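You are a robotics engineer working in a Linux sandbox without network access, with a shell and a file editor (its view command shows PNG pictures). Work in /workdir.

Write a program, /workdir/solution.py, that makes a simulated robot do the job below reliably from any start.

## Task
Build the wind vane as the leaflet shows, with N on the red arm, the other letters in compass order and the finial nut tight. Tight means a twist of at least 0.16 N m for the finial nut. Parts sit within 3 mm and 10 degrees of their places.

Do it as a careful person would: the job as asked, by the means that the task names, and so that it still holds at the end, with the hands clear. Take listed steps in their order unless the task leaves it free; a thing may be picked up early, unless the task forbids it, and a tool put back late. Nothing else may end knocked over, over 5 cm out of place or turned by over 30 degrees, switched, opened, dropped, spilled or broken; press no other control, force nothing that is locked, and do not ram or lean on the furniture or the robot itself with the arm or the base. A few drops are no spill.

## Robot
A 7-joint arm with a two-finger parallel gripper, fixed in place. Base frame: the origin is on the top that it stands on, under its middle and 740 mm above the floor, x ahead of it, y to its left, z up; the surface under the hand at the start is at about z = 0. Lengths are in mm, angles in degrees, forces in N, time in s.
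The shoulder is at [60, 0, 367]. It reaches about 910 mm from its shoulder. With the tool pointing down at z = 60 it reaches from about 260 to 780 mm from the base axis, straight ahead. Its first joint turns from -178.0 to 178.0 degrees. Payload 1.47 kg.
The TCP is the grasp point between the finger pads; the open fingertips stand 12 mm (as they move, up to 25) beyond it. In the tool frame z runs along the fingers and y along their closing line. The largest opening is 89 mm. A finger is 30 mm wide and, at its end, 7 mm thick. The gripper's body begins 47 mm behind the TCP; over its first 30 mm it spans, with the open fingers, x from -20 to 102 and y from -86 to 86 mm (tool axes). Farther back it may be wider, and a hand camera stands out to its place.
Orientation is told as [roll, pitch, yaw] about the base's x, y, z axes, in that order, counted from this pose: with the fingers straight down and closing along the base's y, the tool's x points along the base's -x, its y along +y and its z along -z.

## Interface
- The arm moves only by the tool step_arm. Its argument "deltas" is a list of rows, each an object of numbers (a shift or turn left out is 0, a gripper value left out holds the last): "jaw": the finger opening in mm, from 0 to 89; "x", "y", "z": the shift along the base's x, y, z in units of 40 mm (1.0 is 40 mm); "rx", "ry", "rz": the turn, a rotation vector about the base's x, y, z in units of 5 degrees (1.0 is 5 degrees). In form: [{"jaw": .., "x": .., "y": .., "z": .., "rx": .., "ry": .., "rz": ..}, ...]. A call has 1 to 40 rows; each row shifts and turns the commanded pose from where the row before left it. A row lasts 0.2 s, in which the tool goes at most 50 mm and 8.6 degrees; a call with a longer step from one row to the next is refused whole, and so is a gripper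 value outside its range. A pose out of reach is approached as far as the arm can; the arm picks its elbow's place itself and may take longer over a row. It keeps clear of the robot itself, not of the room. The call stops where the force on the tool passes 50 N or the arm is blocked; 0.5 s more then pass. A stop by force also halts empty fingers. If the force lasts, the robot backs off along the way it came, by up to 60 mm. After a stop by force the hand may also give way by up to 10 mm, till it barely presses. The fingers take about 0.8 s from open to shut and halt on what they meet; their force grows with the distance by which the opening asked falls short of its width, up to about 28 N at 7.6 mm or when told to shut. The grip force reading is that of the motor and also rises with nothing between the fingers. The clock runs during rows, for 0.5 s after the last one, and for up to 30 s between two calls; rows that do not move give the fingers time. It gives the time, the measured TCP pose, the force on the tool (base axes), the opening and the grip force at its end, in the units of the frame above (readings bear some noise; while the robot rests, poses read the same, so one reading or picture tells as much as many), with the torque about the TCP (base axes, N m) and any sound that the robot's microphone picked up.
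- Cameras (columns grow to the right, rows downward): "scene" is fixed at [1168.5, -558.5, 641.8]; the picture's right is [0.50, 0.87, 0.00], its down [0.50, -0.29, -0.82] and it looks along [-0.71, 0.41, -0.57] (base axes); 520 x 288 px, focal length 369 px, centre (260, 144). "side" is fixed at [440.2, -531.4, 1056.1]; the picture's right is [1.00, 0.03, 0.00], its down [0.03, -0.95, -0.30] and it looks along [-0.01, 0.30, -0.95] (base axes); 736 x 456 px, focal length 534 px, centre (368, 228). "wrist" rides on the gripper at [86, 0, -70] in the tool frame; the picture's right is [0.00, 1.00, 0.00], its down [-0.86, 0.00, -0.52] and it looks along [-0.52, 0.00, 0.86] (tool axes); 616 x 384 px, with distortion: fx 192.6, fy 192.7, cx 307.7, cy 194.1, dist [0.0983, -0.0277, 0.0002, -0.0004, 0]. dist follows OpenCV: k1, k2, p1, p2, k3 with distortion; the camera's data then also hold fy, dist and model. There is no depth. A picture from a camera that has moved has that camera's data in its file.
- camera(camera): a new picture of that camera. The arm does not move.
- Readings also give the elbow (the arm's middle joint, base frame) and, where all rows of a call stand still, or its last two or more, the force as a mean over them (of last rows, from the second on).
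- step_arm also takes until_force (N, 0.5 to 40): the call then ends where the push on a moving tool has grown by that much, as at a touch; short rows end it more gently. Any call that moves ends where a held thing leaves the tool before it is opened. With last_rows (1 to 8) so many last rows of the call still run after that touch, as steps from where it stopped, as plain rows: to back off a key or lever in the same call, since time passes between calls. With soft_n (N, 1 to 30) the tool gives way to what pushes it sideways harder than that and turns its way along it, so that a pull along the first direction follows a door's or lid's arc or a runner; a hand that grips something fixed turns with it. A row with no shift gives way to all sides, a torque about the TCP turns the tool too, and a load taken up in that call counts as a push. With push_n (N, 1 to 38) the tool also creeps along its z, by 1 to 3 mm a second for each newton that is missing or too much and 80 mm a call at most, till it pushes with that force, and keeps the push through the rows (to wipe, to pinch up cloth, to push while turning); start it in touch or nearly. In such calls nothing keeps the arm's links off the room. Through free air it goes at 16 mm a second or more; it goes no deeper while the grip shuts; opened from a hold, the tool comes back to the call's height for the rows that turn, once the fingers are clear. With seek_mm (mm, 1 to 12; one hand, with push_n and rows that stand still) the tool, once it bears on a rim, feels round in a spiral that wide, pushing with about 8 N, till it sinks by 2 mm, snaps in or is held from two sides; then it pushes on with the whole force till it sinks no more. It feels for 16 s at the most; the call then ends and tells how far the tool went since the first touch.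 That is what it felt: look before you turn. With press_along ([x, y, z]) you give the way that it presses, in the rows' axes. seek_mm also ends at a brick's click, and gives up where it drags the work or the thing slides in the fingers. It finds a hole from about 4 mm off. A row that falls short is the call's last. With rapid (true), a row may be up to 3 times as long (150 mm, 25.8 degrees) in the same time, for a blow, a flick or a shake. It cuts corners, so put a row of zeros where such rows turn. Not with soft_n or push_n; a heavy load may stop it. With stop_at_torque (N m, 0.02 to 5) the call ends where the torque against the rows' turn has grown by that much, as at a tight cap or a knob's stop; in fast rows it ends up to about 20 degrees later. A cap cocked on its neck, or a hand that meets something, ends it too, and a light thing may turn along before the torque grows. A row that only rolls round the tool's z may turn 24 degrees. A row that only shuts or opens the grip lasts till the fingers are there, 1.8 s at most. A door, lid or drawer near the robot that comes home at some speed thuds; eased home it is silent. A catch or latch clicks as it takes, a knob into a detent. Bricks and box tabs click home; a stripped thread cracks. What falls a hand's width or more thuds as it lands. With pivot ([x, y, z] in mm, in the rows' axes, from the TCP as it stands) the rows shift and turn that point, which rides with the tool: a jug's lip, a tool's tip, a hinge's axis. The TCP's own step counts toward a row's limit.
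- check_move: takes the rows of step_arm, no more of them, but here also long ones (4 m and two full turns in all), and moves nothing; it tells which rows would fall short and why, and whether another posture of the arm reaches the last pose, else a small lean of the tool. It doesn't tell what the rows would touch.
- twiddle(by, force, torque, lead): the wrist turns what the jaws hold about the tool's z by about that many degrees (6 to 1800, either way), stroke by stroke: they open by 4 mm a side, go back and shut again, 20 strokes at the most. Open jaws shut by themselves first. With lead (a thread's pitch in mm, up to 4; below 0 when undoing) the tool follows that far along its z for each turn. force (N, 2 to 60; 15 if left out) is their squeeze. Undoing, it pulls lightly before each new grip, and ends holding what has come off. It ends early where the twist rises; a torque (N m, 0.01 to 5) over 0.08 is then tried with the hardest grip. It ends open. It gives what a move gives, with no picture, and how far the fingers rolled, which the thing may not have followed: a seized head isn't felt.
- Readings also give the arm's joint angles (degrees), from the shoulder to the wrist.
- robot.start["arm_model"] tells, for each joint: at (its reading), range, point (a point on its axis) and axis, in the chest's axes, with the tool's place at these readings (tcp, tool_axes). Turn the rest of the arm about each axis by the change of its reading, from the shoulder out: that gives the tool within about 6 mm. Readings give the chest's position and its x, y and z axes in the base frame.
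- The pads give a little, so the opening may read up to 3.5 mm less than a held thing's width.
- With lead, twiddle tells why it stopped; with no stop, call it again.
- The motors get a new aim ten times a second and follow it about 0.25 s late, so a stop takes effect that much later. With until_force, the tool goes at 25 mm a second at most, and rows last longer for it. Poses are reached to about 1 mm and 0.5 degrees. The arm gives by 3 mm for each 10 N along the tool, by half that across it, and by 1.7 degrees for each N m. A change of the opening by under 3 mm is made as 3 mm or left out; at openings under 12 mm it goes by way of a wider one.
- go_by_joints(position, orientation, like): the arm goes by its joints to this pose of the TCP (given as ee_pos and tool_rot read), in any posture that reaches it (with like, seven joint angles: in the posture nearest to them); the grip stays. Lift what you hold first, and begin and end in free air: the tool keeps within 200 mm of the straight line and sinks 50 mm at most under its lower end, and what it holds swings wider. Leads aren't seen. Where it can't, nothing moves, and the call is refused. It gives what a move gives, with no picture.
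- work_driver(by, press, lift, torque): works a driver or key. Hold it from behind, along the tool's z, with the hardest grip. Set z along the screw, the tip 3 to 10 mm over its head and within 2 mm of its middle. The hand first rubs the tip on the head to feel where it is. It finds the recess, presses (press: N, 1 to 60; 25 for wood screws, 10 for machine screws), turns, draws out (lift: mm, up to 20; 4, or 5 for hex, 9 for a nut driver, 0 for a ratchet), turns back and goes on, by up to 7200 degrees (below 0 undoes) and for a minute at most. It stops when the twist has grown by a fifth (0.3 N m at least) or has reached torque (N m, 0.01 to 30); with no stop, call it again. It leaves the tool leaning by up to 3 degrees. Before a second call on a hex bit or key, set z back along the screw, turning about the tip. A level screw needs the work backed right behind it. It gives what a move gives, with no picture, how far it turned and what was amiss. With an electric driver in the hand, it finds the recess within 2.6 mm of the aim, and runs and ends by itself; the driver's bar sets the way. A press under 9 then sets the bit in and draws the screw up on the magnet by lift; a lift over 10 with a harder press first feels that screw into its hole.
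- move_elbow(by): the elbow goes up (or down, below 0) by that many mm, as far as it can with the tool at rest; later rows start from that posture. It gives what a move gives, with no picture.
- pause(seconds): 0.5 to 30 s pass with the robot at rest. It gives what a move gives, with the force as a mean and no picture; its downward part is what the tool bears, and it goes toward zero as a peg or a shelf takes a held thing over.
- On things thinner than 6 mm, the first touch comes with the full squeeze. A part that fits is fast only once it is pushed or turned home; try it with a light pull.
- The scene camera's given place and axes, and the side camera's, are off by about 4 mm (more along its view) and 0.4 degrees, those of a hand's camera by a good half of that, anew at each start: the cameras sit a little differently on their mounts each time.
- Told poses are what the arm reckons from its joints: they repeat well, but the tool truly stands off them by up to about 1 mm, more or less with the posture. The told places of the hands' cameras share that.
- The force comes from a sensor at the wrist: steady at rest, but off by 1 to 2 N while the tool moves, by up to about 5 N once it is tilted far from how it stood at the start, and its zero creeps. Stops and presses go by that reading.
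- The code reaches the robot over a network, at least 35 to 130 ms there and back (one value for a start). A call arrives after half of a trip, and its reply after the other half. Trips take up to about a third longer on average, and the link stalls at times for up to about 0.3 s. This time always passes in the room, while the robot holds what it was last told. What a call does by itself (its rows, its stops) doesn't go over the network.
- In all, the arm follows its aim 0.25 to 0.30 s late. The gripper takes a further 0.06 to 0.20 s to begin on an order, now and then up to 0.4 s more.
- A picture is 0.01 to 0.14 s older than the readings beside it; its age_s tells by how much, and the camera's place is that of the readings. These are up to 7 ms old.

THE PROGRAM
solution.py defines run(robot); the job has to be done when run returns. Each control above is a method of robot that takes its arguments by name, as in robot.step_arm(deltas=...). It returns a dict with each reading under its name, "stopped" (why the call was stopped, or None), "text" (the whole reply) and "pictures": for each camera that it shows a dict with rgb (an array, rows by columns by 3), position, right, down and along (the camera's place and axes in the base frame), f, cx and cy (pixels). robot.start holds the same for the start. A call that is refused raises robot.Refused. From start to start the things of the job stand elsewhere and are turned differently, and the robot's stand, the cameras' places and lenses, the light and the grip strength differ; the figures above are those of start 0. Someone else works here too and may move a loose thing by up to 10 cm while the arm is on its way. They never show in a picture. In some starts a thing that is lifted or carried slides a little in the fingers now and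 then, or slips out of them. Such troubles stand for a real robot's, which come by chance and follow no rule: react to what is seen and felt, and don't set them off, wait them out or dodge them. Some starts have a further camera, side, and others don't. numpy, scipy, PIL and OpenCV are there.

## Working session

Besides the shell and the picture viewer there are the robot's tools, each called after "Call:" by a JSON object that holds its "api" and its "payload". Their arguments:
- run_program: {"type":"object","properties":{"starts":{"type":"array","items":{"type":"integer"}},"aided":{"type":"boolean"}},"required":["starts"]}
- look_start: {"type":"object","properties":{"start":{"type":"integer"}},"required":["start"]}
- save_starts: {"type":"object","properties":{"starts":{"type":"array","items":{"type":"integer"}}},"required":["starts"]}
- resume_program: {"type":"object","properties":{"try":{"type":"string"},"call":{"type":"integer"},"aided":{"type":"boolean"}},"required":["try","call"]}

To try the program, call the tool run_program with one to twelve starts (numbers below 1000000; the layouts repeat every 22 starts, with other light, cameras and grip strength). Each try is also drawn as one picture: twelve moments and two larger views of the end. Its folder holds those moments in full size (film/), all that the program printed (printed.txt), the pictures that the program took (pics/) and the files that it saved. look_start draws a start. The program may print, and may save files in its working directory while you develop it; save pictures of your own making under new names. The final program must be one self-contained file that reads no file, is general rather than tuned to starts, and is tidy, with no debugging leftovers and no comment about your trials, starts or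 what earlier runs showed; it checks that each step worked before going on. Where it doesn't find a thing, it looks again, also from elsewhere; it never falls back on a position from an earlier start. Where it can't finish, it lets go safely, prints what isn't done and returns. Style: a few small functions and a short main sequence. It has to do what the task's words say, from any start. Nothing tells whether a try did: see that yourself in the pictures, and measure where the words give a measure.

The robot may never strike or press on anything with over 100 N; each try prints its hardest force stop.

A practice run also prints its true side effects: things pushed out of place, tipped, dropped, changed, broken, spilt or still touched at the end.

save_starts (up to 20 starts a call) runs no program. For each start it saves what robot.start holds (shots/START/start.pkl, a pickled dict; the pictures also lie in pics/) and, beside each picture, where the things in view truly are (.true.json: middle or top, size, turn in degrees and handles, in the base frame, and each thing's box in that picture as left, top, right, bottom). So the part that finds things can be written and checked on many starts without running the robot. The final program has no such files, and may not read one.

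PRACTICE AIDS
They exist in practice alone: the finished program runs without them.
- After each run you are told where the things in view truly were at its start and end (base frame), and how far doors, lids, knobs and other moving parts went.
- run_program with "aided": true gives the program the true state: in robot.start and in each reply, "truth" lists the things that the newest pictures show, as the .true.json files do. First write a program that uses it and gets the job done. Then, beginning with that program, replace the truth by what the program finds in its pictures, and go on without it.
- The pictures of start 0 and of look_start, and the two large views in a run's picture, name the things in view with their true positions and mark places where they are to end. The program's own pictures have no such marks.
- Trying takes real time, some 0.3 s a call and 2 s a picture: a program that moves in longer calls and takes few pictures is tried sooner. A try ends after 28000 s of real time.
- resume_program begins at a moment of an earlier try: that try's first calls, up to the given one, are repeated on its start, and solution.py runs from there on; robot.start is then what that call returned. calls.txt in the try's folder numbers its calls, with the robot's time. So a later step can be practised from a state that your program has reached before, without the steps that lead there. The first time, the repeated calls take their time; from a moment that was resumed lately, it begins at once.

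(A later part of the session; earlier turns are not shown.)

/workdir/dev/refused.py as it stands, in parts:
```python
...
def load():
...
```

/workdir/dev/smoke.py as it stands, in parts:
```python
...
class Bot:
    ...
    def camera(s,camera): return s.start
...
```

```bash
cd /workdir
cat > /tmp/a.py <<'EOF'
import pickle,numpy as np,glob
np.set_printoptions(precision=0,suppress=True,linewidth=200)
for d in sorted(glob.glob('/workdir/runs/03[234]_*/states.pkl')):
    S=pickle.load(open(d,'rb'))
    k=[s for s in S if s.get('held')=='nut']
    if k: print(d[14:-11],k[-1]['things']['cross'][:2,3],k[-1]['joints'],round(k[-1]['clock']))
EOF
python /tmp/a.py; awk '$1>=1930 && $1<1995' runs/034_start61/log.txt | cut -c1-200 | tail -22; ls runs/034_start61/film runs/034_start61/pics | head -20; grep -a "twiddle" runs/034_start54/log.txt | cut -c1-100;  grep -a "twiddle" runs/034_start44/log.txt | cut -c1-100
```

```text
032_start12 [ 551. -135.] [-52.  20.  39. 117. -17.  48.  -4.] 1304
032_start16 [469. 166.] [  8.   5.  14. 133.  -2.  43. 143.] 1641
032_start2 [ 506. -203.] [ 24.  19. -51. 121.  20.  48.  67.] 1818
032_start23 [ 451. -134.] [ 31.  -1. -50. 139.  -1.  41.  12.] 1688
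032_start24 [ 506. -203.] [  99.  -24. -120.  121.  -27.   50.   70.] 1579
032_start5 [ 349. -214.] [ -74.  -13.   38.  149.   12.   42. -106.] 1344
033_start14 [551. -35.] [-61.  25.  60. 120. -28.  50.  46.] 1356
033_start4 [485. 293.] [-19.  31.  60. 114. -32.  54. -78.] 1832
033_start47 [ 550. -135.] [  -7.   16.   -9.  117.    3.   47. -123.] 1323
033_start50 [ 343. -222.] [  38.  -38.  -76.  146.  -46.   55. -139.] 1440
034_start44 [ 449. -117.] [ 20.  -2. -37. 140.  -2.  42. 120.] 1707
034_start53 [550. -36.] [ 40.  18. -47. 121.  18.  48.  13.] 1274
034_start54 [435. 133.] [ -67.  -32.   85.  139.   42.   53. -118.] 1375
034_start57 [551. 165.] [-108.  -30.  122.  114.   32.   54.   27.] 1653
034_start59 [551. -36.] [-116.  -41.  104.  119.   46.   60.    9.] 1286
034_start61 [398. 165.] [-99.  12. 125. 145. -15.  42. -22.] 1952
 1940    fit nut [153] share 0.66 moved [-0.2  0.1 -0.2] [ 0.2 -0.  -0. ] err[0.4 0.4 0.8]0.0
 1945    shut 28.3 F [-0.6 -0.8  0.2] lean 0
 1948   screw_on_nut nut Plan(Hold(w28 c2 skew0) lean 0 at [398.2 165.3 143.7] up [0. 0. 1.])
 1948    carry nut Plan(Hold(w28 c2 skew0) lean 0 at [398.2 165.3 143.7] up [0. 0. 1.]) 3
 1952    INHAND nut 154 lean 0 camup 0.0 nominal err[-0.1  0.5  0.2]0.0 used err[-0.1  0.4  0.3]1.0 w 28.3
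 1952    fit cross [154] share 0.56 moved [-0.   0.3 -0.6] [-0.   0.1 -0. ] err[0.2 0.7 0.1][ 0.  0. -0.]
 1956    . 0.0 [399.5 165.7 178.8] F [-0.8 -0.7 -0.7] 28.3
 1956    lower 3.2
 1958     . [-0.5  0.6 -1.6] [399.2 166.7 177.6] F [-0.9 -0.8 -0.5] 28.3
 1959     . [-0.3 -0.1 -0.9] [399.  166.7 176.2] F [-1.  -0.8 -0.7] 28.3
 1962     . [-0.1 -0.1 -0.9] [398.4 165.4 175.7] F [-0.8 -0.9 -0.7] 28.3
 1963     . [ 0.3  0.8 -0.9] [399.2 165.8 175.5] F [-1.1 -0.9 -0.6] 28.3
 1964     . [-0.3  0.5 -0.9] [398.7 166.5 174. ] F [-1.  -0.7 -0.8] 28.3
 1966     . [-0.   0.  -0.9] [398.8 166.6 174.1] F [-1.  -0.7 -0.8] 28.3
 1967     . [-0.   0.  -0.9] [398.6 166.4 172.4] F [-1.  -0.8 -0.8] 28.3
 1969     . [-0.  -0.  -0.9] [398.6 166.4 172.3] F [-0.9 -0.9 -0.7] 28.3
 1970     . [-0.  -0.  -0.9] [398.6 166.2 171. ] F [-0.5 -1.6 -0.6] 28.3
 1971     . [ 0.  -0.1 -0.9] [398.6 166.2 171. ] F [-0.9 -0.9  0.1] 28.3
 1973     . [-0.  -0.  -0.9] [398.6 166.2 171. ] F [-2.7 -1.8  3.9] 28.3
 1973    -> lower True 0s
 1973    tighten_nut Hold(w28 c2 skew0)
 1992     twiddle 360.0 [398.8 163.9 167.9] [-1.  -0.7 -0.1]
runs/034_start61/film:
00_0s.png
01_49s.png
02_125s.png
03_220s.png
04_340s.png
05_531s.png
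06_767s.png
07_944s.png
08_1164s.png
09_1511s.png
10_1862s.png
11_2250s.png

runs/034_start61/pics:
000_scene.json
000_scene.png
000_side.json
000_side.png
000_wrist.json
 1413     twiddle 360.0 [435.5 133.5 167.3] [-0.9  0.1  0.4]
 1455     twiddle 360.0 [434.7 133.1 161.3] [-0.3 -0.1  0.4]
 1479     twiddle 360.0 [434.6 133.7 163.5] [-0.3 -0.1  0.5]
 1505     twiddle 360.0 [434.7 134.6 162.4] [-0.3 -0.1  0.4]
 1531     twiddle 360.0 [434.3 133.3 161.1] [-0.4 -0.1  0.2]
 1579     twiddle 340.0 [434.9 132.3 159.9] [-0.4  0.1  0.4]
 1751     twiddle 360.0 [ 447.8 -117.2  170.1] [-0.4  0.4  0.1]
 1780     twiddle 360.0 [ 448.8 -116.3  160.2] [0.1 0.  0.3]
 1810     twiddle 360.0 [ 448.1 -117.1  161.2] [0.  0.1 0.6]
 1839     twiddle 360.0 [ 447.9 -116.8  160. ] [0.  0.5 0.3]
 1867     twiddle 360.0 [ 447.9 -116.5  160.2] [-0.5  0.1  0.6]
 1903     twiddle 312.0 [ 447.7 -116.5  160.2] [0.5 0.6 0.2]
```

View /workdir/runs/034_start61/film.png

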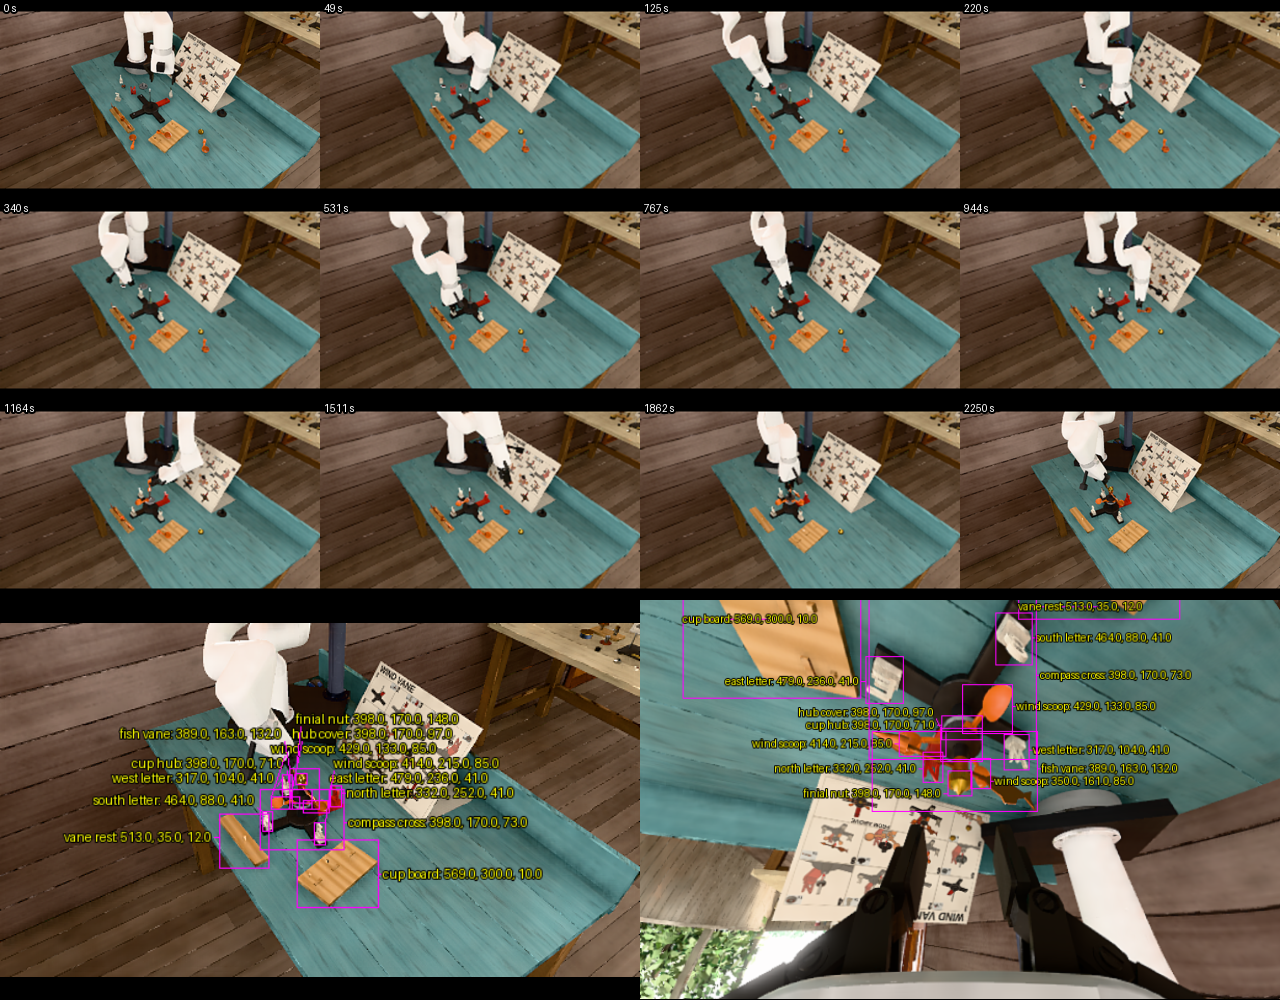

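```bash
cd /workdir && sed -n '1176,1182p' runs/034_start61/calls.txt; cat > solution.py <<'EOF'
import numpy as np
np.set_printoptions(precision=0, suppress=True, linewidth=200)
def show(tag, r):
    print(tag, '%.0f' % r['clock'], np.array(r['joint angles']), 'elbow', np.array(r['elbow']), np.array(r['ee_pos']), np.array(r['tool_rot']), (r.get('stopped') or '')[:50])
def run(robot):
    show('start', robot.start)
    for i in range(2):
        r = robot.twiddle(by=360, force=15, torque=0.21, lead=1.5); show('tw', r)
        robot.camera(camera='scene'); robot.camera(camera='side')
    print(r['text'][:600])
EOF
```

```text
1176 1970.0 s step_arm
1177 1971.4 s step_arm
1178 1972.8 s step_arm
1179 1992.0 s twiddle
1180 1998.6 s step_arm
1181 2018.0 s twiddle
1182 2021.8 s step_arm
```

Call:
{"api": "resume_program", "payload": {"try": "034_start61", "call": 1178, "aided": true}}

```text
start 61: the program ran to its end; ended at 2021 s after 6 calls; force stops 3, the hardest at 60 N; side effects: none; picture: runs/035_start61/film.png
truly, at the start (base frame, mm): north letter middle [293.0, 37.0, 27.0], turned -72.0 degrees; east letter middle [368.0, -33.0, 27.0], turned -103.0 degrees; south letter middle [203.0, -69.0, 27.0], turned 19.0 degrees; west letter middle [269.0, 258.0, 27.0], turned 16.0 degrees; ball bearing middle [248.0, -39.0, 5.0], turned -16.0 degrees; cup hub middle [220.0, 79.0, 11.0], turned 170.0 degrees; wind scoop middle [574.0, 280.0, 29.0], turned 71.0 degrees; wind scoop middle [645.0, 132.0, 9.0], turned -179.0 degrees; wind scoop middle [601.0, 486.0, 9.0], turned -5.0 degrees; hub cover middle [356.0, 556.0, 15.0], turned 117.0 degrees; fish vane middle [514.0, 36.0, 32.0], turned 48.0 degrees; finial nut middle [514.0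, 455.0, 14.0], turned 85.0 degrees; compass cross middle [399.0, 166.0, 73.0], turned 45.0 degrees; cup board middle [569.0, 300.0, 10.0], turned 58.0 degrees; vane rest middle [513.0, 36.0, 12.0], turned 48.0 degrees; leaflet middle [151.0, 415.0, 133.0], turned 46.0 degrees
truly, at the end (base frame, mm): north letter middle [321.0, 241.0, 41.0], turned 44.0 degrees; east letter middle [469.0, 238.0, 41.0], turned 44.0 degrees; south letter middle [466.0, 89.0, 41.0], turned 44.0 degrees; west letter middle [318.0, 93.0, 41.0], turned -137.0 degrees; cup hub middle [394.0, 165.0, 71.0], turned 166.0 degrees; wind scoop middle [347.0, 150.0, 84.0], turned -164.0 degrees; wind scoop middle [726.0, 329.0, 9.0], turned 19.0 degrees; wind scoop middle [430.0, 132.0, 84.0], turned -44.0 degrees; hub cover middle [438.0, 534.0, 15.0], turned 115.0 degrees; fish vane middle [386.0, 157.0, 102.0], turned 44.0 degrees; finial nut middle [394.0, 165.0, 153.0], turned 165.0 degrees; compass cross middle [394.0, 165.0, 73.0], turned 44.0 degrees; vane rest middle [513.0, 35.0, 12.0], turned 48.0 degrees; cup board middle [569.0, 300.0, 10.0], turned 58.0 degrees; leaflet middle [151.0, 415.0, 133.0], turned 46.0 degrees
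start 1974 [-92.   1. 118. 147.  -2.  35. -32.] elbow [107.  18. 660.] [398. 166. 171.] [  -0.   -1. -120.] 
tw 1993 [-63.  -9.  90. 146.  16.  36. 135.] elbow [ 86.  66. 656.] [398. 165. 170.] [ 1.  1. 60.] 
tw 2021 [-59.  -1.  85. 146.   1.  36. 125.] elbow [105.  27. 660.] [395. 164. 168.] [ 2.  1. 80.] 
clock: 2020.6
ee_pos: [395.0, 164.5, 168.4]
tool_rot: [1.6, 1.3, 80.3]
wrist_force: [-0.7, -0.9, 0.0]
mean force: [-1.9, -1.57, 0.67]
moment: [0.1, -0.09, 0.01]
gripper_width: 42.4
gripper_force: 0.3
joint angles: [-58.7, -0.9, 85.0, 146.5, 1.4, 35.7, 124.8]
elbow: [104.9, 27.1, 660.1]
chest position: [-0.1, 0.0, 367.1]
chest axes: [[1.0, 0.0, 0.0], [0.0, 1.0, 0.0], [0.0, 0.0, 1.0]]
stops so far: 3, the hardest at 60 N
fingers rolled: 360.0
strokes: 3
```

```bash
cd /workdir && cat dev/build.sh && wc -l src/*.py
```

```text
#!/bin/bash
# usage: build.sh [extra files appended]
cd /workdir; cat src/*.py "$@" > solution.py; python -m py_compile solution.py; rm -rf __pycache__; wc -l solution.py
   92 src/00_head.py
   97 src/10_shapes.py
  217 src/20_reach.py
  147 src/30_grips.py
  119 src/35_seats.py
   84 src/40_arm.py
   27 src/45_viewpoints.py
  212 src/50_fit.py
  191 src/55_search.py
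  238 src/60_scene.py
  253 src/70_steps.py
   68 src/90_run.py
 1745 total
```

```bash
cd /workdir && cat src/00_head.py src/10_shapes.py src/20_reach.py
```

```text
"""Builds the wind vane of the leaflet.

Every thing on the bench has a model made of convex pieces, which is fitted to the hand
camera's pictures. Grasps and paths are planned against these models. Each part is looked at,
picked, looked at in the hand, felt onto its seat and looked at again. Lengths are in mm,
angles in degrees; a pose is a 4 x 4 matrix in the base frame.
"""
from collections import Counter, namedtuple
from contextlib import suppress
from functools import cache, cached_property
from itertools import islice, product

import cv2
import numpy as np
from scipy.sparse.csgraph import dijkstra
from scipy.spatial import ConvexHull, cKDTree
from scipy.spatial.transform import Rotation

X, Y, Z = np.eye(3)
inverse, norm = np.linalg.inv, np.linalg.norm
RANDOM = np.random.default_rng(1)


class Trouble(Exception):
    """A step did not work out."""


# ---------------------------------------------------------------- poses

def unit(v):
    return v / (norm(v, axis=-1, keepdims=True) + 1e-12)


def spin(axis, degrees):
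    """Rotation matrices about the x, y or z axis (0, 1, 2)."""
    angle = np.radians(degrees)
    i, j = (axis + 1) % 3, (axis + 2) % 3
    R = np.zeros(np.shape(angle) + (3, 3))
    R[..., axis, axis] = 1
    R[..., i, i] = R[..., j, j] = np.cos(angle)
    R[..., j, i], R[..., i, j] = np.sin(angle), -np.sin(angle)
    return R


def pose(at=(0, 0, 0), R=np.eye(3)):
    T = np.zeros(np.broadcast_shapes(np.shape(at)[:-1], R.shape[:-2]) + (4, 4))
    T[..., :3, :3], T[..., :3, 3], T[..., 3, 3] = R, at, 1
    return T


def yawed(degrees):
    return pose(R=spin(2, degrees))


def shifted(T, by):
    return pose(by) @ T


def backed(tool, by):
    return tool @ pose(-by * Z)


def apply(T, points):
    return points @ T[..., :3, :3].swapaxes(-1, -2) + T[..., None, :3, 3]


def turn_matrix(vector):
    return Rotation.from_rotvec(vector, degrees=True).as_matrix()


def turn_between(A, B):
    """The rotation vector, in base axes, that turns pose A into pose B."""
    return Rotation.from_matrix(B[..., :3, :3] @ A[..., :3, :3].swapaxes(-1, -2)).as_rotvec(degrees=True)


def gap(A, B):
    """Distance and angle between two poses."""
    return norm(A[..., :3, 3] - B[..., :3, 3], axis=-1), norm(turn_between(A, B), axis=-1)


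def heading(v):
    return np.degrees(np.arctan2(v[1], v[0]))


def between(A, B, step, turn):
    """Evenly spaced poses from A (left out) to B."""
    count = int(np.ceil(max(*np.divide(gap(A, B), (step, turn)), 1)))
    shift, vector = B[:3, 3] - A[:3, 3], turn_between(A, B)
    return [pose(A[:3, 3] + t * shift, turn_matrix(t * vector) @ A[:3, :3])
            for t in np.arange(1, count + 1) / count]


# ---------------------------------------------------------------- models of the things

def box(x, y, z):
    return np.array(list(product(x, y, z)), float)


def lathe(*rings, sides=32):
    """A round solid about z from (radius, height) rings."""
    angles = np.arange(sides) * 2 * np.pi / sides
    return np.array([(r * np.cos(a), r * np.sin(a), z) for r, z in rings for a in angles])


def plate(outline, thickness):
    """A flat piece with its outline in x and z."""
    return np.array([(x, y * thickness / 2, z) for x, z in outline for y in (-1, 1)])


def strokes(*lines):
    """The pen strokes of a letter, with its foot."""
    nib = lathe((3, 0), sides=10)[:, :2]
    return [box((-15, 15), (-9, 9), (0, 16))] + [
        plate(np.vstack([nib + a, nib + b]), 5) for line in lines for a, b in zip(line, line[1:])]


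def skin(piece, spacing):
    """Points all over the surface of a convex piece."""
    points = []
    for corners in piece[ConvexHull(piece, qhull_options='QJ').simplices]:
        sides = norm(np.roll(corners, 1, 0) - np.roll(corners, 2, 0), axis=1)
        a, b, c = corners[np.argsort(sides)]
        u, v = np.meshgrid(*[np.linspace(0, 1, int(1.5 * s / spacing) + 2) for s in (sides.max(), sides.min())])
        points.append(a + u.reshape(-1, 1) * (b - a + v.reshape(-1, 1) * (c - b)))
    return thinned(np.vstack(points), spacing)


def thinned(points, spacing):
    return points[np.unique(np.round(points / spacing) @ [1, 1e3, 1e6], return_index=True)[1]]


PEG_RADIUS, TAB_RADIUS, ARM_TOP, MAST_FOOT, MAST_TOP = 18, 105, 14, 50, 146
PEG_ANGLES = (30, 150, 270)
TABS = {'N': (0, 1), 'E': (1, 0), 'W': (-1, 0), 'S': (0, -1)}
S_LINE = [(9.8 * np.cos(a), 7.8 + 7.9 * np.sin(a)) for a in np.radians(np.linspace(25, 245, 7))]
S_LINE = np.vstack([S_LINE, np.negative(S_LINE)[::-1]]) + (0, 34.5)
PEG = np.vstack([box((-3, 3), (-3, 3), (8, 17.5)), box((-2.1, 2.1), (-2.1, 2.1), [19.5])])
CUP = lathe((17.9, -1.5), *[(17.9 * np.cos(a), 17.9 * np.sin(a)) for a in np.radians([0, 15, 30, 45, 60, 75, 88])], sides=24)
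SHEET = np.vstack([box((-210, 210), (-97, -96), [1]), box((-210, 210), (54, 55), [265])])
PIECES = {
    'N': strokes([(-11, 18), (-11, 51), (11, 18), (11, 51)]),
    'E': strokes([(10, 51), (-9, 51), (-9, 18), (10, 18)], [(-9, 34.5), (6, 34.5)]),
    'S': strokes(S_LINE),
    'W': strokes([(-15.6, 51), (-8, 18), (0, 44.3), (8, 18), (15.6, 51)]),
    'bearing': [lathe((12.9, 0.3), (12.9, 9.7)),
                *[lathe((r, -0.3 * i), (r, 10 + 0.3 * i)) for i, r in enumerate((9.8, 6.7, 4.3))]],
    'hub': [lathe((27.1, 0), (27.1, 8)), lathe((7.5, 8), (7.5, 22)), lathe((4.3, -0.3), (4.3, 22.3)),
            *[(PEG + PEG_RADIUS * X) @ spin(2, a).T for a in PEG_ANGLES]],
    'scoop': [box((-7.8, 7.8), (-7.6, 7.6), (0, 14)), box((-3.3, 3.3), (-3.3, 3.3), (-0.3, 14.3)),
              box((7, 38), (-2.7, 1.8), (5.1, 12.7)), CUP @ spin(0, -90).T + (51.7, -5.8, 18.9)],
    'cover': [lathe((27.2, 0), (27.2, 4.5), (11, 8)), lathe((9.6, 8), (9.6, 30)), lathe((4.5, 29), (4.5, 30.3))],
    'vane': [lathe((9.7, 0), (9.7, 22)), box((-42, 67), (-1.9, 1.9), (9.3, 14.3)),
             lathe((10.2, 67), (0.5, 103), sides=16) @ spin(1, 90).T + 11 * Z,
             plate([(-34, 12.6), (-46, 4.4), (-63, 1.4), (-87, 5.8), (-105, 12.3), (-105, 19.7),
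                    (-90.5, 27), (-60.5, 32), (-44.5, 25)], 2.6),
             plate([(-90.5, 27), (-85.3, 36), (-66, 41), (-60.5, 32)], 2.6),
             plate([(-105, 12.3), (-121, 3.8), (-116, 18.5), (-105, 19.7)], 2.6),
             plate([(-105, 12.3), (-116, 18.5), (-121.5, 34), (-105, 19.7)], 2.6)],
    'nut': [lathe((14.1, 4), (14.1, 14)), lathe((8.5, 0), (8.5, 4)), lathe((11.3, 14), (0.5, 28.6))],
    'cross': [box((-123, 123), (-15.5, 15.5), (0, 13.5)), box((-15.5, 15.5), (-123, 123), (0, 13.5)),
              lathe((43.4, 0), (43.4, 16)), lathe((15.2, 16), (11, MAST_FOOT)),
              lathe((4, MAST_FOOT), (4, MAST_TOP), sides=12),
              *[box((-6.4, 6.4), (-2.4, 2.4), (13, 25.4)) + np.multiply((*way, 0), TAB_RADIUS)
                for way in TABS.values()]],
    'board': [box((-55, 55), (-90, 90), (0, 12)),
              *[piece + y * Y for y in (-60, 0, 60)
                for piece in (box((-38, -32), (-3, 3), (12, 20)), box((-14, -6), (-12, 12), (12, 17)))]],
    'rest': [box((-100, 100), (-20, 20), (0, 12)), lathe((3.5, 12), (3.5, 24), sides=8) + 10 * X],
    'leaflet': [SHEET],
    'easel': [SHEET, box((-210, 210), (-97, 100), (0, 3)),
              np.vstack([box((-170, 170), (-95, 100), [0]), box((-170, 170), (55, 62), [265])])],
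    'stand': [box((-148, 143), (-138, 223), (62, 108)), lathe((115, 0), (115, 70)),
              lathe((75, 100), (75, 420)) + (60, 0, 0), lathe((50, 100), (50, 900)) + (-110, 175, 0)],
    'walls': [box((-680, 680), (480, 485), (0, 170)), box((-700, -695), (-500, 500), (0, 900))],
}


def kind(name):
    return name.split()[0]


def without(things, *names):
    return {name: T for name, T in things.items() if name not in names}


@cache
def surface(name):
    size = np.ptp(np.vstack(PIECES[kind(name)]), axis=0)
    return np.vstack([skin(piece, np.clip(np.median(size) / 45, 2, 12)) for piece in PIECES[kind(name)]])


# ---------------------------------------------------------------- the robot's shape and reach

SHOULDER = np.array([60, 0, 367.])
UPPER, FORE, HAND = np.array([(52.5, 0, 293), (-77.5, 0, 342.5), (-76, 0, 246.8)])
JOINT_MIN = np.array([-168, -100, -168, 36, -168, -75, -168])
JOINT_MAX = np.array([168, 100, 168, 174, 168, 135, 168])
LEAST_WRIST, MOST_SWIVEL = -5, 60
DOWN = np.diag([-1., 1, -1])
REFUSED_POSTURES = []


def frames(q):
    """The poses of the seven joints in the postures q; the last is the tool's."""
    R, at, found = np.eye(3), SHOULDER, []
    for i, link in enumerate((0 * Z, 0 * Z, 0 * Z, UPPER, FORE, 0 * Z, HAND)):
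        at = at + R @ link
        R = R @ spin(2 - i % 2, q[..., i] + 180 * (i == 6))
        found.append(pose(at, R))
    return np.stack(found, -3)


def warp(q, offsets):
    """What turns a pose that is reckoned from the joint readings q into the true one."""
    return frames(q + offsets)[6] @ inverse(frames(np.array(q))[6])


def postures(tool):
    """Postures that reach a pose, for many angles of the last joint."""
    q7 = np.arange(JOINT_MIN[6], JOINT_MAX[6], 3.)
    R6 = tool[:3, :3] @ spin(2, 180 - q7)
    span = tool[:3, 3] - R6 @ HAND - SHOULDER
    bend = ((span ** 2).sum(1) - UPPER @ UPPER - FORE @ FORE) / (2 * norm(UPPER) * norm(FORE))
    q4 = np.degrees(np.arccos(np.clip(bend, -1, 1)) + np.arccos(unit(UPPER) @ unit(FORE)))
    sin, _, cos = unit(spin(1, -q4) @ UPPER + FORE).T[..., None]
    u, y6 = unit(span), R6[:, :, 1]
    rise = (u * y6).sum(1, keepdims=True)
    across = unit(y6 - u * rise)
    share = -cos / sin * rise / np.sqrt(np.maximum(1 - rise ** 2, 1e-9))
    found = []
    for side, flip in product((1, -1), (1, -1)):
        aside = side * np.sqrt(np.clip(1 - share ** 2, 0, 1)) * np.cross(u, across)
        z4 = cos * u + sin * (share * across + aside)
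        x4 = (u - cos * z4) / sin
        R4 = np.stack([x4, np.cross(z4, x4), z4], -1)
        R3, W = R4 @ spin(1, -q4), R4.swapaxes(1, 2) @ R6
        q1, q3 = np.arctan2(flip * R3[:, 1, 2], flip * R3[:, 0, 2]), np.arctan2(flip * R3[:, 2, 1], -flip * R3[:, 2, 0])
        q5, q6 = np.arctan2(-W[:, 0, 1], W[:, 1, 1]), np.arctan2(-W[:, 2, 0], W[:, 2, 2])
        q2 = flip * np.arccos(np.clip(R3[:, 2, 2], -1, 1))
        q = np.column_stack([*np.degrees([q1, q2, q3]), q4, *np.degrees([q5, q6]), q7])
        found.append(q[(abs(bend) < 1) & (abs(share[:, 0]) < 1)])
    found = np.vstack(found)
    return found[slack(found) > 0]


def slack(q):
    """How far a posture is within those that the robot takes as asked: elbow up and not folded, wrist not flipped."""
    elbow, wrist = np.moveaxis(frames(q)[..., 3:5, :3, 3] - SHOULDER, -2, 0)
    swivel = np.degrees(np.arccos((unit(np.cross(wrist, elbow)) * unit(np.cross(wrist, Z))).sum(-1)))
    folded = np.interp(abs(q[..., 4] + 40), (65, 90), (166, 159))
    return np.min([play(q), q[..., 5] - LEAST_WRIST, MOST_SWIVEL - swivel, folded - q[..., 3],
                   *[abs(q - refused)[..., 3:6].max(-1) - 8 for refused in REFUSED_POSTURES]], 0)


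def play(q):
    """How far the joints are from their limits."""
    return np.minimum(q - JOINT_MIN, JOINT_MAX - q).min(-1)


def in_reach(tools):
    x, y, z = np.einsum('...i,...ij->j...', SHOULDER - tools[..., :3, 3], tools[..., :3, :3])
    return np.hypot(np.hypot(x, y) + HAND[0], z + HAND[2]) < 640


def track(q, goal):
    """The postures that q turn into when the tool goes to a goal nearby with the least motion."""
    for _ in range(3):
        F = frames(q)
        axes = np.stack([F[:, i, :3, 2 - i % 2] for i in range(7)], 1)
        J = np.dstack([np.cross(axes, F[:, 6:, :3, 3] - F[:, :, :3, 3]), 300 * axes])
        miss = np.hstack([goal[..., :3, 3] - F[:, 6, :3, 3], 300 * np.radians(turn_between(F[:, 6], goal))])
        q = q + np.degrees(J @ np.linalg.solve(J.swapaxes(1, 2) @ J + 25 * np.eye(6), miss[..., None]))[..., 0]
    return q


def tip(opening):
    """How far the fingertips stand beyond the TCP."""
    return np.sqrt(55 ** 2 - (opening / 2 - 9) ** 2) - 29.6


def balls(x, y, z, radius):
    return np.array([(*at, radius) for at in product(x, y, z)], float)


CAMERA = balls([90], [0], [-83], 30)
BODY = np.vstack([
    balls((-16, 16), range(-32, 33, 8), [-49], 6), balls((-4, 4), (-32, -16, 0, 16, 32), [-65], 20),
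    balls([0], (-16, 16), (-105, -130, -155, -180), 42),
    balls([-44], [0], (-100, -115), 22), CAMERA, balls([60], [0], [-108], 22)])
LINKS = {2: np.vstack([balls([0], [0], [190], 68), balls([52], (-35, 35), [293], 70)]),
         3: np.vstack([balls([-77], [0], (40, 90, 140), 58), balls([-30], [-65], (0, 40, 80), 58)]),
         4: np.vstack([balls([0], [0], (-165, -125, -40, 0), 54), balls([0], [-55], (-110, -70, -30, 5), 52)]),
         6: balls([0], [0], (-215, -250, -280), 52)}


@cache
def hand_balls(opening):
    """The hand as balls in the tool's frame: rows of x, y, z and radius."""
    side, end, both = opening / 2, tip(opening), np.array([-1, 1])
    return np.vstack([
        BODY, balls(np.linspace(-12.5, 12.5, 6), both * (side + 3.5), end - 3.5 - 5 * np.arange(8), 3.5),
        balls((-3, 3), both * (side + 6.5), end - 17.5 - 7 * np.arange(5), 6.5),
        balls([0], both * (side + 20), [end - 56], 15), balls([0], both * (0.7 * side + 41), (end - 68, end - 85), 15)])


def load_balls(name, held):
    points = thinned(apply(held, surface(name)), 7)
    return np.column_stack([points, np.full(len(points), 2)])


def lowest(poses, shape):
    return (poses[..., 2, :3] @ shape[:, :3].T - shape[:, 3]).min(-1) + poses[..., 2, 3]


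class Space:
    """The free room among some things, above a floor."""

    def __init__(self, things, floor=0):
        self.tree = cKDTree(np.vstack([apply(T, surface(name)) for name, T in things.items()]))
        self.floor = floor

    def room(self, poses, shape):
        """The gap round a shape of balls, for each of its poses; it is told up to 20 mm."""
        gaps = np.full(poses.shape[:-2], 20.)
        for group in filter(len, (shape[shape[:, 3] < 10], shape[shape[:, 3] >= 10])):
            centres = apply(poses, group[:, :3])
            near = self.tree.query(centres, distance_upper_bound=group[:, 3].max() + 20)[0]
            gaps = np.minimum(gaps, (np.minimum(near, centres[..., 2] - self.floor) - group[:, 3]).min(-1))
        return gaps

    def arm_room(self, q):
        F = frames(q)
        upper_arm = apply(F[..., 2, :, :], LINKS[2][:, :3])[..., None, :]
        body = apply(F[..., 6, :, :], BODY[::3, :3])[..., None, :, :]
        return np.min([norm(upper_arm - body, axis=-1).min((-1, -2)) - 140,
                       *[self.room(F[..., i, :, :], shape) for i, shape in LINKS.items()]], 0)

    def ways(self, *path):
        """The postures from which the arm can follow a path, and how awkward each one is."""
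        first = q = postures(path[0])
        ease = slack(q)
        for A, B in zip(path, path[1:] + path[-1:]):
            for goal in between(A, B, 30, 10) if len(q) else ():
                q = track(q, goal)
                ease = np.where(gap(frames(q)[:, 6], goal)[0] < 0.5, np.minimum(ease, play(q)), 0)
            good = (ease > 0) & (self.arm_room(q) > 10)
            first, q, ease = first[good], q[good], ease[good]
        good = self.arm_room(first) > 10
        first, ease = first[good], ease[good]
        return first, 6 * np.maximum(20 - ease, 0) + 1.5 * np.maximum(abs(first[:, 1]) - 70, 0)


def joint_steps(a, b, degrees):
    """Evenly spaced postures from a (left out) to b."""
    count = int((abs(b - a) * (1, 1, 1, 1, 0.7, 0.7, 0.5)).max() / degrees) + 1
    return np.linspace(a, b, count + 1)[1:]


def route(space, shape, start, goals, awkward, floor):
    """Postures that lead from start to one of the goals by free, straight moves of the joints."""
    if not len(goals):
        raise Trouble('out of reach')
    weights, ends = np.array([1.2, 1.5, 1, 1, 0.7, 0.7, 0.4]), frames(np.array([start, goals[0]]))[:, 6]

    def room(q):
        """Away from both ends the hand also keeps above the floor, under which things may have been moved."""
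        tools = frames(q)[:, 6]
        funnel = lowest(ends, shape) - 25 + 0.6 * norm(tools[:, None, :2, 3] - ends[:, :2, 3], axis=-1)
        return np.min([space.arm_room(q), space.room(tools, shape), lowest(tools, shape) - funnel.min(1).clip(max=floor)], 0)

    def free(a, b, widening):
        """A move may begin or end in a narrow place, but has to keep clear in between."""
        steps = joint_steps(nodes[a], nodes[b], 1.2)
        gone = widening * np.arange(len(steps))
        needed = np.minimum(margin[a] + gone, margin[b] + gone[::-1]).clip(max=12)
        return all((room(steps[::stride]) > needed[::stride]).all() for stride in (-6, 1))

    near = np.argsort(norm((goals - start) * weights, axis=1) + awkward)[:36:3]
    layers = [np.vstack([start, goals[near]])]
    for _ in range(5):
        layers.append(track(layers[-1], shifted(frames(layers[-1])[:, 6], 45 * Z)))
    mixed = layers[3][0] + RANDOM.random((200, 1)) * (RANDOM.choice(layers[3][1:], 200) - layers[3][0])
    vias = np.vstack([*layers[1:], track(layers[0], backed(frames(layers[0])[:, 6], 45)), RANDOM.normal(mixed, 20),
                      RANDOM.normal(start, 10, (60, 7)), RANDOM.normal(RANDOM.choice(layers[0][1:], 60), 10)])
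    nodes = np.vstack([layers[0], vias[(play(vias) > -3) & (room(vias) > 16)]])
    margin, risk = room(nodes) - 2, 15 * np.maximum(-slack(nodes), 0)
    for widening in (0.6, 0):
        lengths, checked = norm((nodes[:, None] - nodes) * weights, axis=2) + 20 + risk, set()
        for _ in range(300):
            far, before = dijkstra(lengths, indices=0, return_predecessors=True)
            path = [1 + np.argmin(far[1:1 + len(near)] + awkward[near])]
            if np.isinf(far[path[0]]):
                break
            while path[0]:
                path.insert(0, before[path[0]])
            moves = set(zip(path, path[1:])) - checked
            if not moves:
                return nodes[path]
            checked |= moves
            for a, b in moves:
                lengths[a, b] *= 1 + max(-slack(joint_steps(nodes[a], nodes[b], 10)).min(), 0) / 10
                if not free(a, b, widening):
                    lengths[a, b] = 0
                    lengths[a] *= 1.1
                    lengths[:, b] *= 1.1
    raise Trouble('no free way for the arm')
```

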